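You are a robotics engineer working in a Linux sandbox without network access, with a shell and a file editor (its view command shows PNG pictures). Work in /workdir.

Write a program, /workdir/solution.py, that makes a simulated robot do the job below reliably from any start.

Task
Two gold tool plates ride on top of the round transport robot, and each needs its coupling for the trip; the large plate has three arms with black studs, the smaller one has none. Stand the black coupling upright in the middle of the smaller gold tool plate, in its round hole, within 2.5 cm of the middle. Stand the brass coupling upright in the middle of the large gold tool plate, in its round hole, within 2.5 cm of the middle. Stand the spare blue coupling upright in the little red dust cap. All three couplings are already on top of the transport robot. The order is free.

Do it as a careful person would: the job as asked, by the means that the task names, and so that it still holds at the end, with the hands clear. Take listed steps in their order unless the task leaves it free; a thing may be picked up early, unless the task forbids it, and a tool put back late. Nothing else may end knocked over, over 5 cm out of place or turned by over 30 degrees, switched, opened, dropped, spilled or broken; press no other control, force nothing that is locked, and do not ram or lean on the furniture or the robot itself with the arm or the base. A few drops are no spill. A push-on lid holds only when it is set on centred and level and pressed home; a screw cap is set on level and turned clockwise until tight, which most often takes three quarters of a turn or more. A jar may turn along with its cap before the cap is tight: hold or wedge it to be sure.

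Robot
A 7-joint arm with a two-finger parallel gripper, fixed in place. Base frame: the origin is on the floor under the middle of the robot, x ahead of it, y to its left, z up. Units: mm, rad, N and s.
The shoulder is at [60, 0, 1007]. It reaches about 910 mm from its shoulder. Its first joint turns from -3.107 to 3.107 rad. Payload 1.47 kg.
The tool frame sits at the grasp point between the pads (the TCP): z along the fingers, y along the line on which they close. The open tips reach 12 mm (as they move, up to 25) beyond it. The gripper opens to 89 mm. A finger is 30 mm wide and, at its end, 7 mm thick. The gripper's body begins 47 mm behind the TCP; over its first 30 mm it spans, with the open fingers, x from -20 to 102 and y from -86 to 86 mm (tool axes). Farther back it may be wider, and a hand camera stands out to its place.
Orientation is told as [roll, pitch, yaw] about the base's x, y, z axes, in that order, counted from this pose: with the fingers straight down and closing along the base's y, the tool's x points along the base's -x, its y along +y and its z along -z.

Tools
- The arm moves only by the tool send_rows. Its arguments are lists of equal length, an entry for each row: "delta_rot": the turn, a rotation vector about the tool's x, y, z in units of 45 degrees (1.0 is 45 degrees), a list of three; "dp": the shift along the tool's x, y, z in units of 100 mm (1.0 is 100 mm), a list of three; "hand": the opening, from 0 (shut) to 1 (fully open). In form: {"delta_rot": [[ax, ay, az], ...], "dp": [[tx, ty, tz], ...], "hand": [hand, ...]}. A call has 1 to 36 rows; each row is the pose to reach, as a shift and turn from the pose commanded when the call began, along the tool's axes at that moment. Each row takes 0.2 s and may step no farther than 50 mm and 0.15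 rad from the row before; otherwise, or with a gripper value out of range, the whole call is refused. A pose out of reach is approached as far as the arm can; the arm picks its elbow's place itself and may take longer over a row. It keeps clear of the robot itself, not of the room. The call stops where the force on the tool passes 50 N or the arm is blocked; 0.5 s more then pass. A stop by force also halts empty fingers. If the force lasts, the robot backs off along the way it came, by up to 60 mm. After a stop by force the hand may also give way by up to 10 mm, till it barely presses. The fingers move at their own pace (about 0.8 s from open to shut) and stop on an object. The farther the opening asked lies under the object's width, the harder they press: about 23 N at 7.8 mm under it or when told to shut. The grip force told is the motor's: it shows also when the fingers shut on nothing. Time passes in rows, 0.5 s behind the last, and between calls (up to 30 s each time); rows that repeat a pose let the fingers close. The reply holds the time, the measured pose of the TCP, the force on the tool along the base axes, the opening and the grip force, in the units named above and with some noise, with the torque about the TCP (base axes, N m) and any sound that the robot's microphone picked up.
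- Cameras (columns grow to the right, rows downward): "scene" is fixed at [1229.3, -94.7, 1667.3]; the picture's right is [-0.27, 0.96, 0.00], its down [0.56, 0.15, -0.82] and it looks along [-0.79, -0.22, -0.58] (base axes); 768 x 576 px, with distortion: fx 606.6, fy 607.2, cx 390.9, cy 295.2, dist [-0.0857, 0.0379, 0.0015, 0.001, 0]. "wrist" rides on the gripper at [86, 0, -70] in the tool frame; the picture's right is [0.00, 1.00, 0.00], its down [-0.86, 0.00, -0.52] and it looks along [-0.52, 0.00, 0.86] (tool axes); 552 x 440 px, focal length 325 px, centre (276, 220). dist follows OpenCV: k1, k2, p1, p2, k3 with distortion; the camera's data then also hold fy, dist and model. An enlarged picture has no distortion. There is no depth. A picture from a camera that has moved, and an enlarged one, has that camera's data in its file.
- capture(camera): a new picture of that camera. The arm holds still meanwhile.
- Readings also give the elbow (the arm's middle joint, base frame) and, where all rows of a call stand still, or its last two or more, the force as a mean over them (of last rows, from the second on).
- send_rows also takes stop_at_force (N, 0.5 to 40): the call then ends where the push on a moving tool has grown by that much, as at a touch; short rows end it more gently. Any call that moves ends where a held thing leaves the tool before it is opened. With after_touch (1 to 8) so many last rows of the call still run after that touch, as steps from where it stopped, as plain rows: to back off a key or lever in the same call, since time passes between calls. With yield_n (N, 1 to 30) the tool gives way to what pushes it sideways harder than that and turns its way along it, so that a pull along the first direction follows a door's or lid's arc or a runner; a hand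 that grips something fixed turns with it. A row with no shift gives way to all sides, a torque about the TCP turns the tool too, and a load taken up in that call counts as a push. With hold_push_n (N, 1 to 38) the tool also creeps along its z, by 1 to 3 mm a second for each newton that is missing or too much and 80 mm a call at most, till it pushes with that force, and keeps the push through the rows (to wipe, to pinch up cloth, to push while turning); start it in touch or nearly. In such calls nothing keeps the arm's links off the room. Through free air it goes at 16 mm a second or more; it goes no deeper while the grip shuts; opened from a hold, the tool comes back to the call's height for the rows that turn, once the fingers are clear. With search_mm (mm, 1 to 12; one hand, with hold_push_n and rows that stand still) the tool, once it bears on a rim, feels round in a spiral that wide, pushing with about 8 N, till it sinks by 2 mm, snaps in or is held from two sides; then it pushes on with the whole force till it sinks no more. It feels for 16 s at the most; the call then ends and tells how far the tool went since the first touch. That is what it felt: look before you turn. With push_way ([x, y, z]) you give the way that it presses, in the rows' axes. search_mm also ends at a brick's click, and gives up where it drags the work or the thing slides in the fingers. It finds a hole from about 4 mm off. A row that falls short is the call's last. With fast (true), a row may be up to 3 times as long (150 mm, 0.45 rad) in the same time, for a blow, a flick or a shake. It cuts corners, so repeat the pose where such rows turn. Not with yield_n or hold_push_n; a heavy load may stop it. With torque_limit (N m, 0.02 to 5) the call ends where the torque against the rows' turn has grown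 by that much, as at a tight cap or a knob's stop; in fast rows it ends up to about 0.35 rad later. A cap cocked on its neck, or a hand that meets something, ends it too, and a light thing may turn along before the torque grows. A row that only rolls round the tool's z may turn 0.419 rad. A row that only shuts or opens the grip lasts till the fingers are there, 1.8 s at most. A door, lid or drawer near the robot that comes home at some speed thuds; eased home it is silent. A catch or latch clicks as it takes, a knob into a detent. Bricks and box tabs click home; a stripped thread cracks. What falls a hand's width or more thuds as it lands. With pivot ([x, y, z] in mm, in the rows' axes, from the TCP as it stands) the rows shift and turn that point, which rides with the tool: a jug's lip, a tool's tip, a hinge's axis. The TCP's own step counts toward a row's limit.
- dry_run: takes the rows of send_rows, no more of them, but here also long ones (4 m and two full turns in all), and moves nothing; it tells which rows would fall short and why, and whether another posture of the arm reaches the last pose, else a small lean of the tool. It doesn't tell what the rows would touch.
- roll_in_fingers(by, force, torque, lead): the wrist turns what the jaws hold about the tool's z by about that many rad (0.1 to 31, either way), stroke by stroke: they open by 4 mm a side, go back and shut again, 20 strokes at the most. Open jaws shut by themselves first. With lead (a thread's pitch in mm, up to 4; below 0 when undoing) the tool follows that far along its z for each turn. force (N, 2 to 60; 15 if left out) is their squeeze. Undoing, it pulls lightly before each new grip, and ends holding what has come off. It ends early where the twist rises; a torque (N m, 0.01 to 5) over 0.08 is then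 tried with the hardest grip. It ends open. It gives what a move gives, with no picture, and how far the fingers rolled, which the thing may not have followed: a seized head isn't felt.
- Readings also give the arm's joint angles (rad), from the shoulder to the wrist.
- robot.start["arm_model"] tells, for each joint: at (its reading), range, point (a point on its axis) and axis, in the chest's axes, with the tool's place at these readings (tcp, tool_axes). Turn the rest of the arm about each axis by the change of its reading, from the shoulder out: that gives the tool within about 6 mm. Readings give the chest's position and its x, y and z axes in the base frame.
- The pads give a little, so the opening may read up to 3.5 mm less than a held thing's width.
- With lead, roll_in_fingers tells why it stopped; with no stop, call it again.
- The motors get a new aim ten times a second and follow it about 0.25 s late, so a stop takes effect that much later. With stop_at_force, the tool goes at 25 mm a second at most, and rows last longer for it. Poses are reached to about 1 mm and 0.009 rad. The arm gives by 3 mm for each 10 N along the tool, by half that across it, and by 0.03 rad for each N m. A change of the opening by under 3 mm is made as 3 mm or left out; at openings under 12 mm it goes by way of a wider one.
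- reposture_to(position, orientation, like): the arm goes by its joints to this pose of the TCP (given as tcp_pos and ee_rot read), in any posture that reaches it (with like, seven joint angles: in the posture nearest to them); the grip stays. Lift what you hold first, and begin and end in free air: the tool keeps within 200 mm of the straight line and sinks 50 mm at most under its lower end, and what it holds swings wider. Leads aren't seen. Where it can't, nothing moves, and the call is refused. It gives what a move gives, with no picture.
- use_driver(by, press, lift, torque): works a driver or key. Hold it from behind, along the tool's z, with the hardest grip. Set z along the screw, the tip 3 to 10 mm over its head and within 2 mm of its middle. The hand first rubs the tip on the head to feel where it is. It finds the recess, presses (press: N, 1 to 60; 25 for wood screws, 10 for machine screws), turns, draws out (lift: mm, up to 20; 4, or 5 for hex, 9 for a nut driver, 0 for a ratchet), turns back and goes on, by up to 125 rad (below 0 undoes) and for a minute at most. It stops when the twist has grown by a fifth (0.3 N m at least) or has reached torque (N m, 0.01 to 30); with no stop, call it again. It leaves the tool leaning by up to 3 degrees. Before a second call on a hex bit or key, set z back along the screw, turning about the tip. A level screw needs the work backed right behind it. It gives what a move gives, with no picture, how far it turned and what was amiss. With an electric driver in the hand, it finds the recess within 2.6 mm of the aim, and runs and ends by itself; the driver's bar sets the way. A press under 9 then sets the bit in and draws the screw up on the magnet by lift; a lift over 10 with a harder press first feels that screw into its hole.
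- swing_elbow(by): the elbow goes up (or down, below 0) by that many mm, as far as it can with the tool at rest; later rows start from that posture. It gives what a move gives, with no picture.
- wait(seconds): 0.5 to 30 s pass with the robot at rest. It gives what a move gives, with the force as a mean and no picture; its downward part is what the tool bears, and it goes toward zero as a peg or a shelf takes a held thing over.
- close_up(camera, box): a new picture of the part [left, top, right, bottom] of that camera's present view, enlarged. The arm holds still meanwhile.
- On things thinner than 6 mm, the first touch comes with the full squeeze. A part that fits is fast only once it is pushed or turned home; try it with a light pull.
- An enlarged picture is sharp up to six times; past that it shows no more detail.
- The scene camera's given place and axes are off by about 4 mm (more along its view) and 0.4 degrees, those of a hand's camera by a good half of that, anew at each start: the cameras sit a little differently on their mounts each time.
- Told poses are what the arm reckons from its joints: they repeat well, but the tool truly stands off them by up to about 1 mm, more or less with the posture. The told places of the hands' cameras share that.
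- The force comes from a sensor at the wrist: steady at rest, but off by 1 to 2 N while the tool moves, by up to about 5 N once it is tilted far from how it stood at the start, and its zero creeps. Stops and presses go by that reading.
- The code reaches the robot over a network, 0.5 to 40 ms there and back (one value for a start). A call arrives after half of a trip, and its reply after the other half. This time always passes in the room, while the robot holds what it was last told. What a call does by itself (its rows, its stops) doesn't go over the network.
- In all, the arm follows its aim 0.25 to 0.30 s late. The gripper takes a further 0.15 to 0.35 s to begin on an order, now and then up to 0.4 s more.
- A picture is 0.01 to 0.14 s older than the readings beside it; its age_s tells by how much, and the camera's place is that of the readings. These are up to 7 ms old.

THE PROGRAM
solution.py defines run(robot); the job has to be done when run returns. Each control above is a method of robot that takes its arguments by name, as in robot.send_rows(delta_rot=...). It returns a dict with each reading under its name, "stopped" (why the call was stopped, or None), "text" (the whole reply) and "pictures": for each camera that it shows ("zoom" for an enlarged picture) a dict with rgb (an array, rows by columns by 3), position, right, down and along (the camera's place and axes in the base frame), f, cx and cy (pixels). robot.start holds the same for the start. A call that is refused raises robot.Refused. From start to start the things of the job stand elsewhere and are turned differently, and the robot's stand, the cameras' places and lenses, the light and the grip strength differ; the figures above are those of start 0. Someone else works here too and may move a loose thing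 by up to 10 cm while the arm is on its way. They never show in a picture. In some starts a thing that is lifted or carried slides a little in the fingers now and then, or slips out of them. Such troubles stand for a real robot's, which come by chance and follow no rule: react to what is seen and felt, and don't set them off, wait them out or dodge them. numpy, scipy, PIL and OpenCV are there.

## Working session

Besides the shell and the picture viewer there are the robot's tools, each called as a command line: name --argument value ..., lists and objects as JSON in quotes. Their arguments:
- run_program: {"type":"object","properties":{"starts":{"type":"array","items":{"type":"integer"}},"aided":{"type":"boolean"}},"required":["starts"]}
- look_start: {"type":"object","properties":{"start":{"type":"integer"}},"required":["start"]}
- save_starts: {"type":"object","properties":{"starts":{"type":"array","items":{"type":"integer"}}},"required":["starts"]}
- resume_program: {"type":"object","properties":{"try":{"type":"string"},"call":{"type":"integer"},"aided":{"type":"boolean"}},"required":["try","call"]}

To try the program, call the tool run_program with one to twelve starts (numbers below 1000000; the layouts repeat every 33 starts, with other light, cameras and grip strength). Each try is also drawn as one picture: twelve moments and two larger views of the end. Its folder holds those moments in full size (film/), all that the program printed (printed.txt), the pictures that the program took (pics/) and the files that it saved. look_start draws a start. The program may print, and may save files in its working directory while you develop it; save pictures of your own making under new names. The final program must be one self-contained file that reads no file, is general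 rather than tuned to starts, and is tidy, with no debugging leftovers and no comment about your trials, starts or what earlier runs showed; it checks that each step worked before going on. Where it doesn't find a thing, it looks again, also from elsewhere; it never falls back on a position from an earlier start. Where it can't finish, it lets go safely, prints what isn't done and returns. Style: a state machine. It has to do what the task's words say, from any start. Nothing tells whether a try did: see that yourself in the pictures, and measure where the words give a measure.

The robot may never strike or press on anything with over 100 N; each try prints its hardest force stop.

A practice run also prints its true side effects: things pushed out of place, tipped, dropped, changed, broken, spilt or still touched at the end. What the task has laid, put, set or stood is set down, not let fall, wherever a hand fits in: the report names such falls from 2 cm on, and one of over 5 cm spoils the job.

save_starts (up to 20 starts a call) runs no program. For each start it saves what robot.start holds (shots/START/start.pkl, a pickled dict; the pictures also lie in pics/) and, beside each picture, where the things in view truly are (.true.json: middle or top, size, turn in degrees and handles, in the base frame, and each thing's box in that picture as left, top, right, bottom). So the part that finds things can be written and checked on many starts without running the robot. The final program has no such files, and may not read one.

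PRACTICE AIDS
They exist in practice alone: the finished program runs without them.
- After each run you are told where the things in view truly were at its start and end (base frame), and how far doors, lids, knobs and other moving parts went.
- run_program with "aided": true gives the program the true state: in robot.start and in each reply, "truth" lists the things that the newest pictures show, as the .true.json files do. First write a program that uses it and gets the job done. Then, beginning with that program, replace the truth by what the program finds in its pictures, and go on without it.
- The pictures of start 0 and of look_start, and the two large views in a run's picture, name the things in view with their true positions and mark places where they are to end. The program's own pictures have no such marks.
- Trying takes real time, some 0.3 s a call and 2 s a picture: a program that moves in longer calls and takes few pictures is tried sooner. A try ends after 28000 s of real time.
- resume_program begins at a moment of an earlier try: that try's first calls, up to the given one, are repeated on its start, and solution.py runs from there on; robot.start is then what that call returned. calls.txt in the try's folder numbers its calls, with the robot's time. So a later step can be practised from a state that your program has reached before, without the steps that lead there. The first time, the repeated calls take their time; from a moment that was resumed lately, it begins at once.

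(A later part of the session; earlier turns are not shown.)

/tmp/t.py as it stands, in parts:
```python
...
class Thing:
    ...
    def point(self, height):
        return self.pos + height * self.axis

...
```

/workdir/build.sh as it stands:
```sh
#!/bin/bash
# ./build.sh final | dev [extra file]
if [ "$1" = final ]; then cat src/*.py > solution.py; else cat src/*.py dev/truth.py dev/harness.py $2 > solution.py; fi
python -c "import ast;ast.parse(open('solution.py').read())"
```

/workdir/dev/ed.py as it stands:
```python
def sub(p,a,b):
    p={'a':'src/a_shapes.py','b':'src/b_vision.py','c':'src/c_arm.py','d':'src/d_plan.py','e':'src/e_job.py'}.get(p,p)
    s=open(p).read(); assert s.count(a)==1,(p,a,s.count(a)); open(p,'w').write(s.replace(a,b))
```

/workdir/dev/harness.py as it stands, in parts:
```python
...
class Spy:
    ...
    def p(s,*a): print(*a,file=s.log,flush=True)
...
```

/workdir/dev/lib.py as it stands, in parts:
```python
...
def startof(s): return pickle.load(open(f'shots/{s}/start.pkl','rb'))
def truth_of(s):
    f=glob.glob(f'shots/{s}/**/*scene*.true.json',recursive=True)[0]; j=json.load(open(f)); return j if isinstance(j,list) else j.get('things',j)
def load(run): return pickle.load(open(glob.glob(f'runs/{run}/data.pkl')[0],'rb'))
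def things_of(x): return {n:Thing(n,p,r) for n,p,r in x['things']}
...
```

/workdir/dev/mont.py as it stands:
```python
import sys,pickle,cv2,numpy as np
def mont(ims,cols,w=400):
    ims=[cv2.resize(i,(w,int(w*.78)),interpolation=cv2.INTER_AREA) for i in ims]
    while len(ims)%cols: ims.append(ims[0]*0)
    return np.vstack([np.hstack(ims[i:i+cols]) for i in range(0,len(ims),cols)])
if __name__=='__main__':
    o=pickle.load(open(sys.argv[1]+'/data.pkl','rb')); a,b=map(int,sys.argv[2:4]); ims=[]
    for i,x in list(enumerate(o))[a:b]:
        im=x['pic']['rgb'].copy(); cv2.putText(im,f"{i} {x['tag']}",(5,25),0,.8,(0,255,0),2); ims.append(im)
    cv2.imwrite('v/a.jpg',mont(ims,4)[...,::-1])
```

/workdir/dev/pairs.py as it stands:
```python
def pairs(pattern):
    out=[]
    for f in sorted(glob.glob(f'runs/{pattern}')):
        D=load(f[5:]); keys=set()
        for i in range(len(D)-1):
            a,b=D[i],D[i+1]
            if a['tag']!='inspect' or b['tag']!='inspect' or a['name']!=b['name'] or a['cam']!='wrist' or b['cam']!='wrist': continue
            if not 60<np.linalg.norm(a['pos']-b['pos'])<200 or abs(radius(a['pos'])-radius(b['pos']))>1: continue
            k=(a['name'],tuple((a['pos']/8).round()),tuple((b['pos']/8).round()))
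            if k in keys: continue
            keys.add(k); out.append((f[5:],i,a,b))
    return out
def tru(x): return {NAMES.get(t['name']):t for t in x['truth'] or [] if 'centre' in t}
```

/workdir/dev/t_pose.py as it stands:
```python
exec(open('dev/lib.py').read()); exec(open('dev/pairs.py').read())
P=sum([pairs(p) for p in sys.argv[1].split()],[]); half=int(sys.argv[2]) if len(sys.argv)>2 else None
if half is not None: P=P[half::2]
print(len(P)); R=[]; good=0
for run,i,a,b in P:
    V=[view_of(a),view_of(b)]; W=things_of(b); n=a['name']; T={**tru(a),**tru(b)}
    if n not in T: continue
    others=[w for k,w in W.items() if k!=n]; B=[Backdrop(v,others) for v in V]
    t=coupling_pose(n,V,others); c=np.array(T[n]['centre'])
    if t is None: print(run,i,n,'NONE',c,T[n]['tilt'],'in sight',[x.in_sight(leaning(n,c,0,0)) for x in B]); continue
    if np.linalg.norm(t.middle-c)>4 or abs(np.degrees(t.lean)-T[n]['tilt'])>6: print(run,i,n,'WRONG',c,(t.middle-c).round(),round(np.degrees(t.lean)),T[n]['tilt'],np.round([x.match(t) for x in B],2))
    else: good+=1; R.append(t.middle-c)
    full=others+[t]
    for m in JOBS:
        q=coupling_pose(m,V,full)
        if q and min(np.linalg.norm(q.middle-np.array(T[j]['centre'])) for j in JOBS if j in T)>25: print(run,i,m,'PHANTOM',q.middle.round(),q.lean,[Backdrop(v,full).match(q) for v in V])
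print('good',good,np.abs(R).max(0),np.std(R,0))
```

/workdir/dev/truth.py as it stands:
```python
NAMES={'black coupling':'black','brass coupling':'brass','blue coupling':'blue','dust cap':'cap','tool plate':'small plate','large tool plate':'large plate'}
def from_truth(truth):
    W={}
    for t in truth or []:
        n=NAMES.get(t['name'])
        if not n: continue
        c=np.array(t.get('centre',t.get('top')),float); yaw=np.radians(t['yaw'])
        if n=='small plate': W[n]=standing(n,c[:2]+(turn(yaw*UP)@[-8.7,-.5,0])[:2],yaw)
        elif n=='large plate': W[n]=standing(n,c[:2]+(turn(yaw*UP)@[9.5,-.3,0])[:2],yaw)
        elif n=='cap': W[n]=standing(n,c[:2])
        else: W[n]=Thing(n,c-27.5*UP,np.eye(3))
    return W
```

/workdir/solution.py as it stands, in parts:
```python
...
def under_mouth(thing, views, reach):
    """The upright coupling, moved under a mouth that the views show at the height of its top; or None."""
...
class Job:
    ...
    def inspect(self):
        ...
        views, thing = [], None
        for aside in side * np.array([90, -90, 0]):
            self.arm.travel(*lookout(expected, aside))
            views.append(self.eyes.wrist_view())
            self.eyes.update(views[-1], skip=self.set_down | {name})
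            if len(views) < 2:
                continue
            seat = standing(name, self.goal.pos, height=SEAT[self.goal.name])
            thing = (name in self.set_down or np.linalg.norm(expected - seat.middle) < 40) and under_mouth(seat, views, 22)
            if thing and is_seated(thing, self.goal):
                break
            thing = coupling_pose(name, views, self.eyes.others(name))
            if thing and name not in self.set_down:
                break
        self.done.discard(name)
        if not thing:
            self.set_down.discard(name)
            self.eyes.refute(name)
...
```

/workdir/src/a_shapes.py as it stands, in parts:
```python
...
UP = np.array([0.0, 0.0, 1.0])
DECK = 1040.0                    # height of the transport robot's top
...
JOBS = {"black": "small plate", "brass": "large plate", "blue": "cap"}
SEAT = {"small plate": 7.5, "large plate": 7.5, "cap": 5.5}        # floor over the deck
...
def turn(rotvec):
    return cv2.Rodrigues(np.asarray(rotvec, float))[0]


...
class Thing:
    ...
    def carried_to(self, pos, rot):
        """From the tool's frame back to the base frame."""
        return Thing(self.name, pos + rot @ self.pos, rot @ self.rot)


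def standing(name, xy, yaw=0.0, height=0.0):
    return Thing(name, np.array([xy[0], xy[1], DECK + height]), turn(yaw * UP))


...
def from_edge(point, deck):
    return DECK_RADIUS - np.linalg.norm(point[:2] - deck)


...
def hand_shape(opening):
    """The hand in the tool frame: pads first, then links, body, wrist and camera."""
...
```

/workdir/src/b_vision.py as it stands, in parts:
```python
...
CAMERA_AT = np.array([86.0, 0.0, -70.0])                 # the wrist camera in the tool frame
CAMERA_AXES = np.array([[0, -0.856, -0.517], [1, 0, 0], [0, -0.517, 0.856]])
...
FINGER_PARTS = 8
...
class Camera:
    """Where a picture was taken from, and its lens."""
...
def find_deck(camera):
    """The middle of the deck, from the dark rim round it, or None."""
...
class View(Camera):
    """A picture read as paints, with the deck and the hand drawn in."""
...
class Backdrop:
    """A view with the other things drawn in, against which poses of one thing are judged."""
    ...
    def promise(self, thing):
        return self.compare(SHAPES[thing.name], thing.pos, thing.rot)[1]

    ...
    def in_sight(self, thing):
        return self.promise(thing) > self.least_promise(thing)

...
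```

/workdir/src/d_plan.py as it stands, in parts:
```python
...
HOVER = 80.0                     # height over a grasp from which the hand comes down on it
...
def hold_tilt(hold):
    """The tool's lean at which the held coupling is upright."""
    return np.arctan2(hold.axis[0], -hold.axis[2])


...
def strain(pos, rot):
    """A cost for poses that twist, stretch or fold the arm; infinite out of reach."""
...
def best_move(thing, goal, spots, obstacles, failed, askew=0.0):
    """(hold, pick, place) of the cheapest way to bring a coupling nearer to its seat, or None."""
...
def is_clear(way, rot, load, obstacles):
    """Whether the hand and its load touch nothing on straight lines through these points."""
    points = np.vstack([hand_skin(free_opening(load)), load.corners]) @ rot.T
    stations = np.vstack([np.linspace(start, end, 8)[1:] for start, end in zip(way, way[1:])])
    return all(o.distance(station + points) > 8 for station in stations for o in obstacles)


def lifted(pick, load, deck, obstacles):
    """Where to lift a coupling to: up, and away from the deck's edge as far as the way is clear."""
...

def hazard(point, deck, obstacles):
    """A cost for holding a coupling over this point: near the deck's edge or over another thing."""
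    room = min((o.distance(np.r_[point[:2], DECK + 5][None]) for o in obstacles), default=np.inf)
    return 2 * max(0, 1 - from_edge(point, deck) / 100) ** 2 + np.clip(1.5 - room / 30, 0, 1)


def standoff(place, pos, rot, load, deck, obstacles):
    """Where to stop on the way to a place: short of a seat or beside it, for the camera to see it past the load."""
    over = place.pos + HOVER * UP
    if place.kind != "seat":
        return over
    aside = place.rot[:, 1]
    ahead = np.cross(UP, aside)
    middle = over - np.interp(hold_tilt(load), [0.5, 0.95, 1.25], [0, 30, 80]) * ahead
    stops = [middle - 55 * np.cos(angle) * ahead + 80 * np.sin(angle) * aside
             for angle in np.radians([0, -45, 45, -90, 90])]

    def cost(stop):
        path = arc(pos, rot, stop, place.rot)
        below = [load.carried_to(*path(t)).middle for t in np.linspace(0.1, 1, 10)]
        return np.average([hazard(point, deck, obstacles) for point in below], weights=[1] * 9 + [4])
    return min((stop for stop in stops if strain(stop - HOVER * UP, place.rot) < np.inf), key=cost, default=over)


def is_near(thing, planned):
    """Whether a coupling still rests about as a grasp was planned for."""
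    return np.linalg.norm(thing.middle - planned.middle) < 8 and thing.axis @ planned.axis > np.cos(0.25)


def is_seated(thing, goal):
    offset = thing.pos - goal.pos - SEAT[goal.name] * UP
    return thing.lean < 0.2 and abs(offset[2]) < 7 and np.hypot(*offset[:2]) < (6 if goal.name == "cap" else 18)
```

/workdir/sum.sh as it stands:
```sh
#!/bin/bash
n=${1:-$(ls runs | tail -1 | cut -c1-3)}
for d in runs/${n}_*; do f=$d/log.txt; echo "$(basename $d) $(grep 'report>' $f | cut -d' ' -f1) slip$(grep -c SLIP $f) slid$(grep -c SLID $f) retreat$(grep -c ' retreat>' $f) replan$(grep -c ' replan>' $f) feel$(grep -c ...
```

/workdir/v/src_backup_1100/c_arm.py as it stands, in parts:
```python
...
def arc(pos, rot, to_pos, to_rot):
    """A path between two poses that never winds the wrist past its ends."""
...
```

```bash
cd /workdir && ./sum.sh; sed -n '/blue@/,$p' runs/021_start50/log.txt | head -40 | cut -c1-170; grep -n "blue\|SLIP" runs/021_start50/log.txt | head -5; cat > /tmp/a.py <<'E'
exec(open('dev/lib.py').read()); exec(open('dev/pairs.py').read())
D=load('021_start50'); print(D[0]['deck'])
for i,x in enumerate(D[:45]):
    T=tru(x); W=things_of(x)
    if x['name']=='blue': print(i,x['tag'],x['name'],x['pos'].round(),round(from_edge(x['pos'],x['deck'])),{k:(np.round(T[k]['centre']).astype(int).tolist(),T[k]['tilt']) for k in ('cap','blue') if k in T})
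E
python /tmp/a.py
```

```text
021_start32 146s slip0 slid0 retreat0 replan0 feel0 stir1 search0 stop0 low0 err0 RESULT [(black, 1.7, 1075.0, 0), (brass, 1.2, 1075.0, 0), (blue, 0.0, 1073.0, 0)]
021_start46 150s slip0 slid0 retreat0 replan0 feel0 stir1 search0 stop0 low0 err0 RESULT [(black, 1.0, 1075.0, 0), (brass, 1.9, 1075.0, 0), (blue, 1.0, 1073.0, 0)]
021_start47 278s slip3 slid0 retreat0 replan0 feel0 stir1 search0 stop0 low0 err0 RESULT [(black, 2.7, 1075.0, 0), (brass, 0.6, 1075.0, 0), (blue, 0.0, 1073.0, 0)]
021_start48 164s slip0 slid0 retreat1 replan0 feel0 stir1 search0 stop0 low0 err0 RESULT [(black, 0.9, 1075.0, 0), (brass, 2.0, 1075.0, 0), (blue, 1.0, 1073.0, 0)]
021_start49 158s slip0 slid0 retreat1 replan0 feel0 stir1 search0 stop0 low0 err0 RESULT [(black, 2.3, 1075.0, 0), (brass, 1.9, 1075.0, 0), (blue, 0.0, 1073.0, 0)]
021_start50 341s slip2 slid0 retreat1 replan0 feel0 stir0 search30 stop0 low0 err0 RESULT [(black, 0.9, 1075.0, 0), (brass, 1.5, 1075.0, 0), (blue, 403.9, 15.0, 85)]
021_start51 146s slip0 slid0 retreat0 replan0 feel0 stir1 search0 stop0 low0 err0 RESULT [(black, 0.6, 1075.0, 0), (brass, 0.3, 1075.0, 0), (blue, 1.0, 1073.0, 0)]
021_start52 151s slip0 slid0 retreat0 replan0 feel0 stir1 search0 stop0 low0 err0 RESULT [(black, 0.9, 1075.0, 0), (brass, 1.0, 1075.0, 0), (blue, 1.4, 1073.0, 0)]
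021_start53 160s slip0 slid0 retreat1 replan0 feel0 stir1 search0 stop0 low0 err0 RESULT [(black, 0.7, 1075.0, 0), (brass, 0.8, 1075.0, 0), (blue, 1.0, 1073.0, 0)]
021_start54 149s slip0 slid0 retreat0 replan0 feel0 stir1 search0 stop0 low0 err0 RESULT [(black, 0.4, 1075.0, 0), (brass, 0.5, 1075.0, 0), (blue, 1.4, 1073.0, 0)]
021_start55 143s slip0 slid2 retreat0 replan0 feel0 stir1 search0 stop0 low0 err0 RESULT [(black, 1.7, 1075.0, 0), (brass, 0.7, 1075.0, 0), (blue, 0.0, 1073.0, 0)]
021_start56 212s slip2 slid0 retreat0 replan0 feel0 stir1 search0 stop0 low0 err0 RESULT [(black, 0.7, 1075.0, 0), (brass, 0.3, 1075.0, 0), (blue, 1.0, 1073.0, 0)]
101s #24 inspect>plan cpu1 blue@[ 463  233 1068] e[-1.  0.  0.] lean 0/0
101s #24 plan>approach cpu0 t10 pick 0 [  0. -10.  -0.] seat 0 [ -0. -10.  -0.]
109s #27 approach>grasp cpu1 blue@[ 463  233 1068] e[-1.2 -0.4  0. ] lean 0/0
113s #27 grasp>carry cpu0 blue@[ 463  233 1068] e[ -1.2  -0.4 -80. ] lean 0/0 gap 30.0
      stop: SLIP [ 425.   95. 1178.] [-0.1, 0.6, -0.7] gap 0.0
115s #27 carry>lost cpu0 blue@[ 463  233 1068] e[-87.2  62.6  10. ] lean 0/87 cap e[-0.1 -0.9]
117s #28 lost>choose cpu0 blue@[ 550  167 1054] e[ 0.5  0.1 -1. ] lean 87/85 az 16
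121s #30 inspect>plan cpu2 blue@[ 549  168 1054] e[-0.1  0.6 -1. ] lean 87/85 az 18
121s #30 plan>approach cpu2 t90 pick 0 [-0. -3. -1.] lay 30 [  -1.    2. -149.]
132s #33 approach>grasp cpu0 blue@[ 550  167 1054] e[ 0.5  0.1 -1. ] lean 87/85 az 17
136s #33 grasp>carry cpu0 blue@[ 550  167 1054] e[  0.5  -0.9 -80. ] lean 87/85 az 17 gap 29.6
142s #34 carry>lower cpu0 blue@[ 507  146 1134] e[-0.2 -0.1 -1. ] lean 87/85 az -132 cap e[ 1.6 -1.3]
151s #35 lower>release cpu0 blue@[ 507  146 1081] e[-0.1 -0.4 25.5] lean 86/85 az -132 cap e[ 1.1 -1.9] touch 0.3
154s #35 release>choose cpu0 blue@[ 507  146 1053] e[ 0.4 -0.5 -2.1] lean 86/85 az -132
163s #37 inspect>plan cpu2 blue@[ 506  146 1054] e[-0.7 -0.  -1. ] lean 87/85 az -132
163s #37 plan>approach cpu3 t55 pick 6 [  17.  -28. -149.] seat 6 [ 46. -30.  57.]
180s #40 approach>grasp cpu1 blue@[ 508  145 1054] e[ 1.  -0.5 -1. ] lean 87/85 az -132
184s #40 grasp>carry cpu0 blue@[ 508  145 1054] e[  2.   -0.5 -80. ] lean 87/85 az -132 gap 30.0
      stop: SLIP [ 444.   74. 1172.] [0.0, 0.3, -0.2] gap 0.0
193s #40 carry>lost cpu0 blue@[ 508  145 1054] e[ 313.   376.5 1039. ] lean 87/89 az -132 cap e[ 0.1 -0.2]
195s #41 lost>choose cpu0 blue:-
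199s #43 search>choose cpu2 blue:-
202s #45 search>choose cpu2 blue:-
206s #47 search>choose cpu2 blue:-
210s #49 search>choose cpu2 blue:-
215s #51 search>choose cpu2 blue:-
219s #53 search>choose cpu2 blue:-
223s #55 search>choose cpu2 blue:-
228s #57 search>choose cpu2 blue:-
235s #59 search>choose cpu2 blue:-
239s #61 search>choose cpu2 blue:-
243s #63 search>choose cpu2 blue:-
246s #65 search>choose cpu2 blue:-
250s #67 search>choose cpu2 blue:-
254s #69 search>choose cpu2 blue:-
258s #71 search>choose cpu2 blue:-
263s #73 search>choose cpu2 blue:-
266s #75 search>choose cpu2 blue:-
271s #77 search>choose cpu2 blue:-
277s #79 search>choose cpu2 blue:-
22:101s #24 inspect>plan cpu1 blue@[ 463  233 1068] e[-1.  0.  0.] lean 0/0
24:109s #27 approach>grasp cpu1 blue@[ 463  233 1068] e[-1.2 -0.4  0. ] lean 0/0
25:113s #27 grasp>carry cpu0 blue@[ 463  233 1068] e[ -1.2  -0.4 -80. ] lean 0/0 gap 30.0
26:      stop: SLIP [ 425.   95. 1178.] [-0.1, 0.6, -0.7] gap 0.0
27:115s #27 carry>lost cpu0 blue@[ 463  233 1068] e[-87.2  62.6  10. ] lean 0/87 cap e[-0.1 -0.9]
[660. 196.]
23 inspect blue [ 435.  114. 1150.] 110 {'cap': ([374, 134, 1049], 0), 'blue': ([464, 233, 1067], 0)}
24 inspect blue [ 346.  268. 1150.] 27 {'cap': ([374, 134, 1049], 0), 'blue': ([464, 233, 1067], 0)}
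25 approach blue [ 462.  233. 1175.] 149 {'cap': ([374, 134, 1049], 0), 'blue': ([464, 233, 1067], 0)}
26 approach blue [ 462.  231. 1135.] 149 {'cap': ([374, 134, 1049], 0), 'blue': ([464, 233, 1067], 0)}
27 approach blue [ 462.  232. 1095.] 149 {'cap': ([374, 134, 1049], 0), 'blue': ([464, 233, 1067], 0)}
28 lost blue [ 425.   95. 1178.] 94 {'cap': ([374, 134, 1049], 0), 'blue': ([549, 167, 1055], 85)}
29 inspect blue [ 491.   53. 1150.] 129 {'cap': ([374, 134, 1049], 0), 'blue': ([549, 167, 1055], 85)}
30 inspect blue [ 434.  222. 1150.] 122 {'cap': ([374, 134, 1049], 0), 'blue': ([549, 167, 1055], 85)}
31 approach blue [ 563.  172. 1148.] 250 {'cap': ([374, 134, 1049], 0), 'blue': ([549, 167, 1055], 85)}
32 approach blue [ 564.  172. 1108.] 251 {'cap': ([374, 134, 1049], 0), 'blue': ([549, 167, 1055], 85)}
33 approach blue [ 564.  172. 1068.] 251 {'cap': ([374, 134, 1049], 0), 'blue': ([549, 167, 1055], 85)}
34 carry blue [ 497.  135. 1148.] 176 {'cap': ([374, 134, 1049], 0), 'blue': ([507, 146, 1135], 85)}
35 lower blue [ 497.  135. 1096.] 176 {'cap': ([374, 134, 1049], 0), 'blue': ([507, 146, 1082], 85)}
36 inspect blue [ 454.   34. 1150.] 88 {'cap': ([374, 134, 1049], 0), 'blue': ([507, 146, 1055], 85)}
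37 inspect blue [ 399.  204. 1150.] 89 {'cap': ([374, 134, 1049], 0), 'blue': ([507, 146, 1055], 85)}
38 approach blue [ 493.  131. 1152.] 171 {'cap': ([374, 134, 1049], 0), 'blue': ([507, 146, 1055], 85)}
39 approach blue [ 495.  131. 1112.] 172 {'cap': ([374, 134, 1049], 0), 'blue': ([507, 146, 1055], 85)}
40 approach blue [ 495.  131. 1072.] 172 {'cap': ([374, 134, 1049], 0), 'blue': ([507, 146, 1055], 85)}
41 lost blue [ 444.   74. 1172.] 102 {'cap': ([374, 134, 1049], 0), 'blue': ([197, -229, 15], 85)}
42 search blue [ 437.  122. 1190.] 115 {'cap': ([374, 134, 1049], 0), 'blue': ([197, -229, 15], 85)}
43 search blue [ 437.  122. 1190.] 115 {'cap': ([374, 134, 1049], 0)}
44 search blue [ 565.  165. 1190.] 250 {'cap': ([374, 134, 1049], 0)}
```

View /workdir/runs/021_start50/film.png

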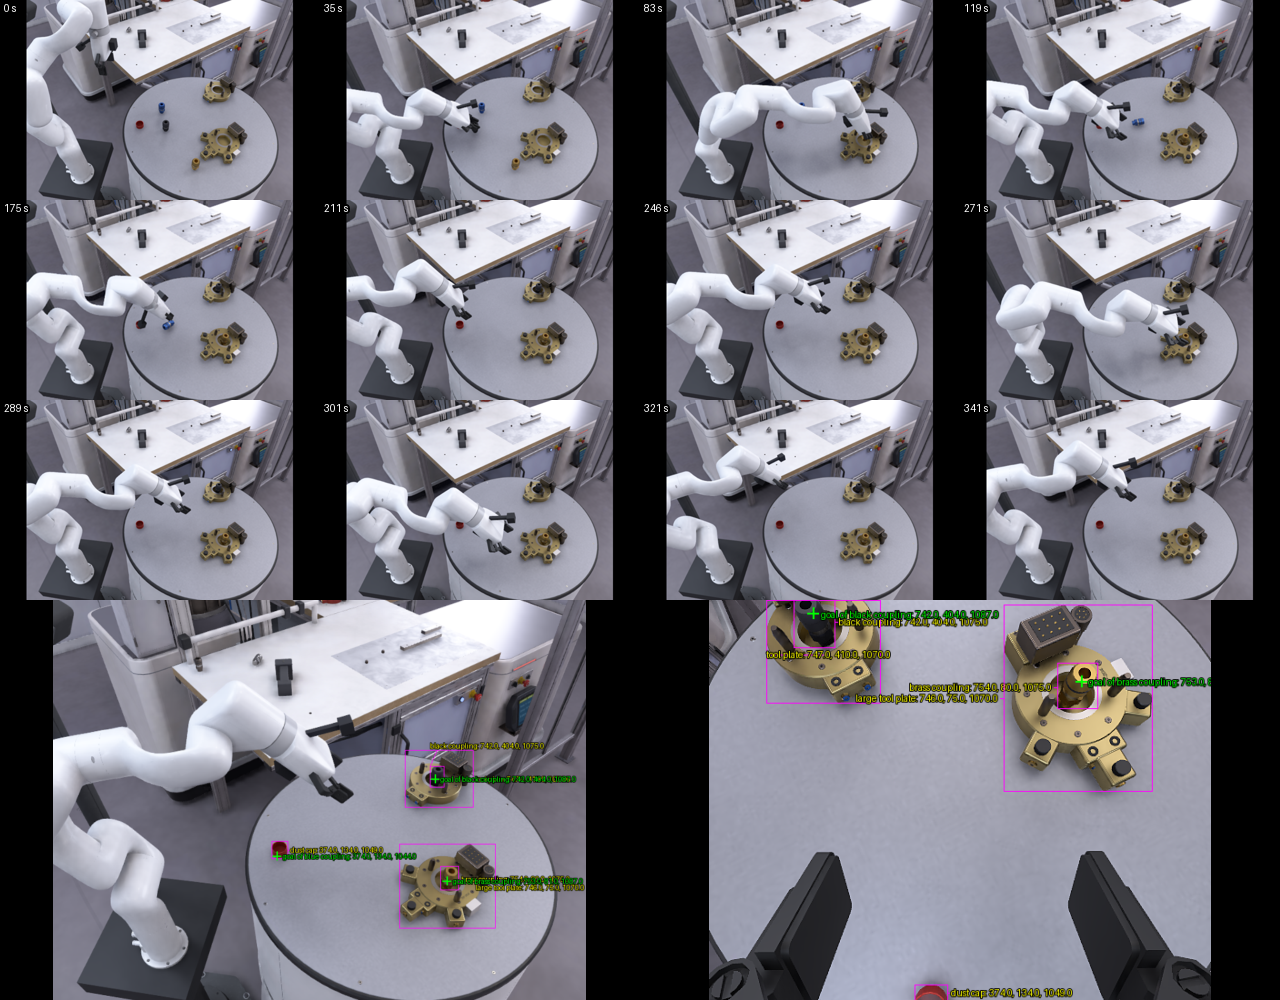

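```bash
cd /workdir && python - <<'E'
exec(open('dev/ed.py').read())
s=open('src/d_plan.py').read()
i=s.index('def hazard('); j=s.index('def is_near(')
s=s[:i]+'''def hazard(point, deck, obstacles):
    """A cost for holding a coupling over this point: near the deck's edge or over another thing."""
    room = min((o.distance(np.r_[point[:2], DECK + 5][None]) for o in obstacles), default=np.inf)
    return np.exp(0.3 - from_edge(point, deck) / 45) + np.clip(1.5 - room / 30, 0, 1)


def shows_past(load, point):
    """Whether the wrist camera sees a point, given in the tool frame, clear of the fingers and their load."""
    right, down, along = (point - CAMERA_AT) @ CAMERA_AXES
    sight = np.linspace(CAMERA_AT, point, 50)
    room = min(load.distance(sight), *(s.distance(sight).min() for s in hand_shape(30)[:FINGER_PARTS]))
    return room > 7 and max(abs(right), abs(down)) < 0.55 * along


def standoff(place, pos, rot, load, deck, obstacles):
    """Where to stop on the way to a place: near a seat, with the seat in sight and the least hazard on the way."""
    over = place.pos + HOVER * UP
    if place.kind != "seat":
        return over
    seat = load.carried_to(place.pos, place.rot).pos + 12 * UP
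    stops = [over + turn(angle * UP) @ [distance, 0, 0]
             for distance in (60, 90, 120) for angle in np.radians(np.arange(0, 360, 20))]

    def cost(stop):
        path = arc(pos, rot, stop, place.rot)
        below = [load.carried_to(*path(t)).middle for t in (0.2, 0.4, 0.6, 0.7, 0.8, 0.9, 1.0)]
        return (np.average([hazard(point, deck, obstacles) for point in below], weights=[2, 2, 2, 1, 1, 1, 3])
                + np.linalg.norm(stop - over) / 1000 + np.linalg.norm(stop - pos) / 2500)
    return min((stop for stop in stops if shows_past(load, (seat - stop) @ place.rot)
                and strain(stop - HOVER * UP, place.rot) < np.inf), key=cost, default=over)


'''+s[j:]
open('src/d_plan.py','w').write(s)
E
cat > /tmp/b.py <<'E'
exec(open('dev/lib.py').read())
def vis(load,p,rot,cap):
    ax=rot@CAMERA_AXES
    pic=dict(rgb=np.full((440,552,3),128,np.uint8),right=ax[:,0],down=ax[:,1],along=ax[:,2],position=p+rot@CAMERA_AT,f=325,cx=276,cy=220)
    v=View(pic,cap.pos[:2],(hand_shape(30)[:8],p,rot)); b=Backdrop(v,[load.carried_to(p,rot)]); b0=Backdrop(View(pic,cap.pos[:2]),[])
    return b.promise(cap)/b0.promise(cap),b.in_sight(cap)
for s in range(33):
    W=from_truth(truth_of(s)); deck=find_deck(Camera(startof(s)['pictures']['scene'])); out=''
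    for n,g in JOBS.items():
        obs=[w for k,w in W.items() if k!=n]; h,p,q=best_move(W[n],W[g],[],obs,[]); t=time.time()
        a=lifted(p,h,deck,obs); b=standoff(q,a,p.rot,h,deck,obs); t=time.time()-t; d=b-q.pos; path=arc(a,p.rot,b,q.rot)
        dmin=min(np.linalg.norm((h.carried_to(*path(t)).middle-W['cap'].pos)[:2]) for t in np.linspace(0,1,30))
        above=q.pos+28*UP; low=is_clear([b,np.r_[b[:2],above[2]],above],q.rot,h,obs); f,ok=vis(h,b,q.rot,W[g])
        out+=f" | t{np.degrees(hold_tilt(h)):.0f} {d@np.cross(UP,q.rot[:,1]):4.0f},{d@q.rot[:,1]:4.0f} e{from_edge(h.carried_to(b,q.rot).middle,deck):3.0f} c{dmin:3.0f} {'L' if low else '-'} v{f:.1f}{'' if ok else '!'} {t:.1f}"; W[n]=standing(n,W[g].pos,0,SEAT[g])
    print(f'{s:2}',out)
E
python /tmp/b.py
```

```text
 0  | t45 -106,  57 e290 c 48 - v1.0 0.0 | t40 -107,  53 e125 c327 - v1.0 0.1 | t10  -45,  78 e264 c 90 L v1.0 0.0
 1  | t50  -84, -86 e 90 c185 - v1.0 0.0 | t40 -119,  12 e203 c177 - v1.0 0.1 | t10    1,  60 e203 c 60 L v1.0 0.1
 2  | t45  -98,  70 e268 c 77 - v1.0 0.0 | t55  -61, 103 e 66 c118 - v0.9 0.0 | t10  -11, -89 e204 c 90 L v1.0 0.1
 3  | t50 -120, -10 e132 c 61 - v1.0 0.1 | t40 -116,  32 e136 c281 - v1.0 0.1 | t25  -83,  35 e211 c 90 L v1.0 0.0
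 4  | t45   -5, 120 e208 c141 - v0.7 0.0 | t40  -28,-117 e288 c110 - v0.9 0.1 | t10   20, -88 e174 c 85 L v1.0 0.0
 5  | t45  -91,  79 e230 c252 - v1.0 0.0 | t60 -112,  42 e223 c198 - v0.9 0.0 | t10   46, 111 e110 c120 L v1.0 0.0
 6  | t45  -89, -80 e114 c123 - v1.0 0.1 | t60 -105, -59 e243 c130 - v0.9 0.0 | t20  -88,  19 e232 c 90 L v1.0 0.0
 7  | t35 -119,  15 e215 c133 - v1.0 0.1 | t50 -105, -59 e194 c243 - v1.0 0.0 | t10   25,  86 e147 c 90 L v1.0 0.0
 8  | t30  -59, 105 e275 c 78 - v1.0 0.0 | t50  -75, -94 e240 c 44 - v0.9 0.1 | t10  -37,  47 e193 c 60 L v1.0 0.0
 9  | t40 -101,  65 e270 c217 - v1.0 0.0 | t35  -89, -80 e228 c120 - v1.0 0.1 | t10   70,  98 e114 c 88 L v1.0 0.1
10  | t35 -110,  47 e136 c 94 - v1.0 0.0 | t55 -109, -51 e277 c 78 - v1.0 0.0 | t10   19,  57 e121 c 60 L v1.0 0.1
11  | t40 -119,  17 e125 c203 - v1.0 0.0 | t45 -118, -23 e242 c351 - v1.0 0.1 | t10   73,  95 e170 c120 L v1.0 0.0
12  | t30   32, 116 e295 c209 - v0.7 0.1 | t35  -90, -79 e223 c156 - v1.0 0.1 | t10  -77, -92 e116 c120 L v1.0 0.1
13  | t55  -86, -84 e244 c 81 - v0.9 0.1 | t10   27,-117 e193 c 80 - v0.9 0.1 | t10  -32,  84 e201 c 65 L v1.0 0.1
14  | t45 -114,  39 e295 c 74 - v1.0 0.0 | t35 -113, -42 e137 c279 - v1.0 0.1 | t10   41, -80 e109 c 90 L v1.0 0.1
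15  | t60 -119,  16 e237 c 72 - v0.9 0.0 | t50  -75,  94 e122 c206 - v1.0 0.1 | t10   -4,  60 e192 c 60 L v1.0 0.1
16  | t50    5,-120 e163 c126 - v0.7 0.0 | t10    7,-120 e217 c160 - v1.0 0.1 | t30  -54,  72 e144 c 90 L v1.0 0.1
17  | t45  -32, 116 e192 c123 - v0.9 0.0 | t30  -34, 115 e131 c315 - v0.9 0.1 | t10   41,  80 e118 c 83 L v1.0 0.1
18  | t50   14,-119 e291 c132 - v0.7 0.0 | t10   69, -98 e213 c314 - v0.7 0.2 | t40  -47,  77 e229 c 90 L v1.0 0.0
19  | t30 -119, -14 e186 c119 - v1.0 0.1 | t55  -67, 100 e123 c127 - v0.9 0.0 | t15   60, 104 e115 c120 L v1.0 0.1
20  | t40  -93,  76 e206 c 88 - v1.0 0.1 | t45 -117, -27 e269 c266 - v1.0 0.1 | t10   23,  87 e220 c 59 L v1.0 0.1
21  | t60 -107,  55 e213 c266 - v0.9 0.0 | t50  -32,-116 e283 c125 - v0.9 0.0 | t10   39,  81 e139 c 86 L v1.0 0.1
22  | t50 -119, -15 e211 c154 - v1.0 0.0 | t50 -103, -62 e295 c194 - v0.9 0.1 | t10   24, -87 e201 c 90 L v1.0 0.1
23  | t30    1, 120 e306 c252 - v0.9 0.1 | t40  -31,-116 e191 c186 - v1.0 0.1 | t10  -21,  87 e199 c 90 L v1.0 0.1
24  | t35  -41, 113 e212 c109 - v1.0 0.1 | t10  -86, -83 e132 c 90 - v1.0 0.1 | t10   44, -78 e 98 c 90 L v1.0 0.1
25  | t40  -31,-116 e202 c 33 - v1.0 0.1 | t10   46,-111 e217 c129 - v0.8 0.2 | t10    7,  90 e255 c 90 L v1.0 0.1
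26  | t40 -119, -13 e302 c 91 - v1.0 0.0 | t15 -108,  52 e129 c129 - v1.0 0.1 | t10   75,  94 e130 c113 L v1.0 0.1
27  | t40 -104, -60 e113 c 59 - v1.0 0.1 | t50  -64,-102 e239 c 73 - v0.9 0.0 | t10  -10,  89 e230 c 90 L v1.0 0.0
28  | t55 -120,   9 e208 c176 - v1.0 0.0 | t30 -120,   1 e142 c213 - v1.0 0.1 | t10   37,  82 e170 c 82 L v1.0 0.0
29  | t35  -88,  82 e312 c145 - v1.0 0.1 | t10  -54,-107 e183 c238 - v1.0 0.1 | t10  -53,  72 e199 c 90 L v1.0 0.1
30  | t30  -90,  80 e119 c 86 - v1.0 0.1 | t10  -75, -94 e193 c 75 - v1.0 0.1 | t10   34, -83 e185 c 73 L v1.0 0.1
31  | t50   -9, 120 e238 c142 - v0.8 0.1 | t60  -96,  72 e114 c200 - v0.9 0.0 | t10   77, -92 e104 c120 L v1.0 0.0
32  | t50  -83, -86 e 47 c201 - v0.9 0.1 | t45 -109,  50 e276 c235 - v1.0 0.0 | t10   74, -95 e117 c115 L v1.0 0.0
```

```bash
cd /workdir && python - <<'E'
exec(open('dev/ed.py').read())
sub('d',"""        below = [load.carried_to(*path(t)).middle for t in (0.2, 0.4, 0.6, 0.7, 0.8, 0.9, 1.0)]
        return (np.average([hazard(point, deck, obstacles) for point in below], weights=[2, 2, 2, 1, 1, 1, 3])
                + np.linalg.norm(stop - over) / 1000 + np.linalg.norm(stop - pos) / 2500)
""","""        way = [load.carried_to(*path(t)).middle for t in np.linspace(0, 1, 10)]
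        way = np.vstack([way, np.linspace(way[-1], seat, 6)[1:]])
        lengths = np.linalg.norm(np.diff(way[:, :2], axis=0), axis=1)
        lengths[8] += 60
        return lengths @ [hazard(point, deck, obstacles) for point in way[1:]]
""")
sub('d',"""    return np.exp(0.3 - from_edge(point, deck) / 45) + np.clip(1.5 - room / 30, 0, 1)""","""    return 0.05 + np.exp(0.3 - from_edge(point, deck) / 45) + np.clip(1.5 - room / 30, 0, 1)""")
E
python /tmp/b.py
```

```text
 0  | t45 -106,  57 e290 c 48 - v1.0 0.1 | t40 -100, -66 e238 c231 - v1.0 0.1 | t10  -45,  78 e264 c 90 L v1.0 0.1
 1  | t50  -84, -86 e 90 c185 - v1.0 0.1 | t40 -119,  12 e203 c177 - v1.0 0.2 | t10    1,  90 e184 c 90 L v1.0 0.1
 2  | t45  -98,  70 e268 c 77 - v1.0 0.1 | t55  -61, 103 e 66 c118 - v0.9 0.1 | t10  -11, -89 e204 c 90 L v1.0 0.1
 3  | t50 -120, -10 e132 c 61 - v1.0 0.1 | t40 -116,  32 e136 c281 - v1.0 0.1 | t25  -66,  61 e242 c 90 L v1.0 0.1
 4  | t45   -5, 120 e208 c141 - v0.7 0.1 | t40  -28,-117 e288 c110 - v0.9 0.1 | t10   20, -88 e174 c 85 L v1.0 0.1
 5  | t45  -91,  79 e230 c252 - v1.0 0.1 | t60 -112,  42 e223 c198 - v0.9 0.0 | t10   35,  83 e 89 c 90 L v1.0 0.1
 6  | t45  -64, 102 e294 c 32 - v0.9 0.1 | t60 -105, -59 e243 c130 - v0.9 0.1 | t20  -88,  19 e232 c 90 L v1.0 0.1
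 7  | t35 -119,  15 e215 c133 - v1.0 0.2 | t50 -105, -59 e194 c243 - v1.0 0.1 | t10   71,  97 e194 c120 L v1.0 0.1
 8  | t30  -59, 105 e275 c 78 - v1.0 0.1 | t50  -75, -94 e240 c 44 - v0.9 0.2 | t10  -76,  48 e161 c 90 L v1.0 0.1
 9  | t40 -101,  65 e270 c217 - v1.0 0.1 | t35  -89, -80 e228 c120 - v1.0 0.2 | t10   70,  98 e114 c 88 L v1.0 0.1
10  | t35 -110,  47 e136 c 94 - v1.0 0.1 | t55 -109, -51 e277 c 78 - v1.0 0.1 | t10   19,  57 e121 c 60 L v1.0 0.1
11  | t40 -119,  17 e125 c203 - v1.0 0.1 | t45 -118, -23 e242 c351 - v1.0 0.1 | t10   73,  95 e170 c120 L v1.0 0.1
12  | t30   32, 116 e295 c209 - v0.7 0.1 | t35  -90, -79 e223 c156 - v1.0 0.1 | t10  -77, -92 e116 c120 L v1.0 0.1
13  | t55  -86, -84 e244 c 81 - v0.9 0.1 | t10  -88, -82 e 82 c 80 - v1.0 0.1 | t10  -52,  29 e142 c 60 L v1.0 0.1
14  | t45 -114,  39 e295 c 74 - v1.0 0.1 | t35 -113, -42 e137 c279 - v1.0 0.2 | t10   41, -80 e109 c 90 L v1.0 0.1
15  | t60 -119,  16 e237 c 72 - v0.9 0.1 | t50  -75,  94 e122 c206 - v1.0 0.2 | t10   -6,  90 e167 c 90 L v1.0 0.1
16  | t50    5,-120 e163 c126 - v0.7 0.1 | t10    7,-120 e217 c160 - v1.0 0.1 | t30  -54,  72 e144 c 90 L v1.0 0.1
17  | t45  -32, 116 e192 c123 - v0.9 0.1 | t30 -117,  28 e221 c282 - v1.0 0.1 | t10   41,  80 e118 c 83 L v1.0 0.1
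18  | t50   14,-119 e291 c132 - v0.7 0.1 | t10   31,-116 e180 c329 - v0.8 0.2 | t40  -70,  56 e228 c 90 L v1.0 0.1
19  | t30 -119, -14 e186 c119 - v1.0 0.1 | t55  -87, -83 e282 c127 - v0.9 0.1 | t15   60, 104 e115 c120 L v1.0 0.1
20  | t40  -93,  76 e206 c 88 - v1.0 0.1 | t45 -117, -27 e269 c266 - v1.0 0.1 | t10   68,  99 e265 c 80 L v1.0 0.1
21  | t60 -107,  55 e213 c266 - v0.9 0.0 | t50  -70, -97 e269 c125 - v0.9 0.1 | t10   39,  81 e139 c 86 L v1.0 0.1
22  | t50 -119, -15 e211 c154 - v1.0 0.1 | t50 -103, -62 e295 c194 - v0.9 0.1 | t10   24, -87 e201 c 90 L v1.0 0.1
23  | t30    1, 120 e306 c252 - v0.9 0.1 | t40  -69, -98 e215 c188 - v1.0 0.1 | t10  -21,  87 e199 c 90 L v1.0 0.1
24  | t35 -104,  60 e183 c109 - v1.0 0.2 | t10  -86, -83 e132 c 90 - v1.0 0.1 | t10   44, -78 e 98 c 90 L v1.0 0.1
25  | t40  -31,-116 e202 c 33 - v1.0 0.1 | t10   46,-111 e217 c129 - v0.8 0.2 | t10    7,  90 e255 c 90 L v1.0 0.1
26  | t40 -119, -13 e302 c 91 - v1.0 0.1 | t15 -108,  52 e129 c129 - v1.0 0.1 | t10   75,  94 e130 c113 L v1.0 0.1
27  | t40 -118, -21 e153 c 54 - v1.0 0.1 | t50  -64,-102 e239 c 73 - v0.9 0.1 | t10  -10,  89 e230 c 90 L v1.0 0.1
28  | t55 -109,  50 e229 c176 - v1.0 0.0 | t30 -120,   1 e142 c213 - v1.0 0.2 | t10   37,  82 e170 c 82 L v1.0 0.1
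29  | t35  -88,  82 e312 c145 - v1.0 0.1 | t10   27,-117 e265 c200 - v0.8 0.3 | t10  -53,  72 e199 c 90 L v1.0 0.1
30  | t30  -90,  80 e119 c 86 - v1.0 0.1 | t10  -75, -94 e193 c 75 - v1.0 0.1 | t10    2, -60 e187 c 60 L v1.0 0.1
31  | t50   -9, 120 e238 c142 - v0.8 0.1 | t60 -110, -47 e231 c200 - v0.8 0.0 | t10   77, -92 e104 c120 L v1.0 0.1
32  | t50  -83, -86 e 47 c201 - v0.9 0.1 | t45 -109,  50 e276 c235 - v1.0 0.1 | t10   74, -95 e117 c115 L v1.0 0.1
```

```bash
cd /workdir && python - <<'E'
exec(open('dev/ed.py').read())
sub('d',"""        way = np.vstack([way, np.linspace(way[-1], seat, 6)[1:]])
        lengths = np.linalg.norm(np.diff(way[:, :2], axis=0), axis=1)
        lengths[8] += 60
        return lengths @ [hazard(point, deck, obstacles) for point in way[1:]]
""","""        way += list(np.linspace(way[-1], seat, 6)[1:])
        return 60 * hazard(stop, deck, obstacles) + sum(np.linalg.norm((b - a)[:2]) * hazard(b, deck, obstacles)
                                                        for a, b in zip(way, way[1:]))
""")
E
./build.sh final; cat > dev/lint.py <<'E'
import ast,re
src=open('solution.py').read(); tree=ast.parse(src)
for i,l in enumerate(src.split('\n'),1):
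    if len(l)>120 or l!=l.rstrip(): print('long/trailing',i,len(l))
defs=[]
for n in ast.walk(tree):
    if isinstance(n,(ast.FunctionDef,ast.ClassDef)): defs.append(n.name)
    if isinstance(n,(ast.Import,ast.ImportFrom)): defs+=[a.asname or a.name for a in n.names]
    if isinstance(n,ast.Attribute) and isinstance(n.ctx,ast.Store): defs.append(n.attr)
for n in tree.body:
    if isinstance(n,ast.Assign): defs+=[x.id for t in n.targets for x in ast.walk(t) if isinstance(x,ast.Name)]
loads={n.id for n in ast.walk(tree) if isinstance(n,ast.Name) and isinstance(n.ctx,ast.Load)}|{n.attr for n in ast.walk(tree) if isinstance(n,ast.Attribute) and isinstance(n.ctx,ast.Load)}
print('unused',sorted(set(defs)-loads))
import builtins
stores={n.id for n in ast.walk(tree) if isinstance(n,ast.Name) and isinstance(n.ctx,ast.Store)}|{a.arg for n in ast.walk(tree) if isinstance(n,ast.arguments) for a in n.args+[x for x in (n.vararg,n.kwarg) if x]}|{n.name for n in ast.walk(tree) if isinstance(n,ast.ExceptHandler)}
print('undefined',sorted({n.id for n in ast.walk(tree) if isinstance(n,ast.Name)}-stores-set(defs)-set(dir(builtins))))
for f in ast.walk(tree):
    if isinstance(f,ast.FunctionDef):
        st={n.id for n in ast.walk(f) if isinstance(n,ast.Name) and isinstance(n.ctx,ast.Store)}|{a.arg for a in f.args.args}
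        ld={n.id for n in ast.walk(f) if isinstance(n,ast.Name) and isinstance(n.ctx,ast.Load)}
        if st-ld-{'_','self'}: print('unused local',f.name,st-ld-{'_','self'})
print(len(src.split('\n')),'lines')
E
python dev/lint.py; python dev/t_pose.py '020_* 021_*' 0 2>&1 | tail -15
```

```text
long/trailing 1192 123
unused ['run']
undefined []
1447 lines
104
020_start32 29 blue WRONG [ 186. -398. 1055.] [-1.  0. -4.] 82 90 [0.63 0.81]
good 103 [2.07 1.83 3.46] [0.81 0.7  0.47]
```

```bash
cd /workdir && python - <<'E'
exec(open('dev/ed.py').read())
sub('e',"""            thing = (name in self.set_down or np.linalg.norm(expected - seat.middle) < 40) and under_mouth(seat, views, 22)
""","""            may_be_seated = name in self.set_down or np.linalg.norm(expected - seat.middle) < 40
            thing = may_be_seated and under_mouth(seat, views, 22)
""")
E
./build.sh final; python dev/lint.py; grep -n "truth\|open(\|pickle" solution.py
```

```text
unused ['run']
undefined []
1448 lines
```

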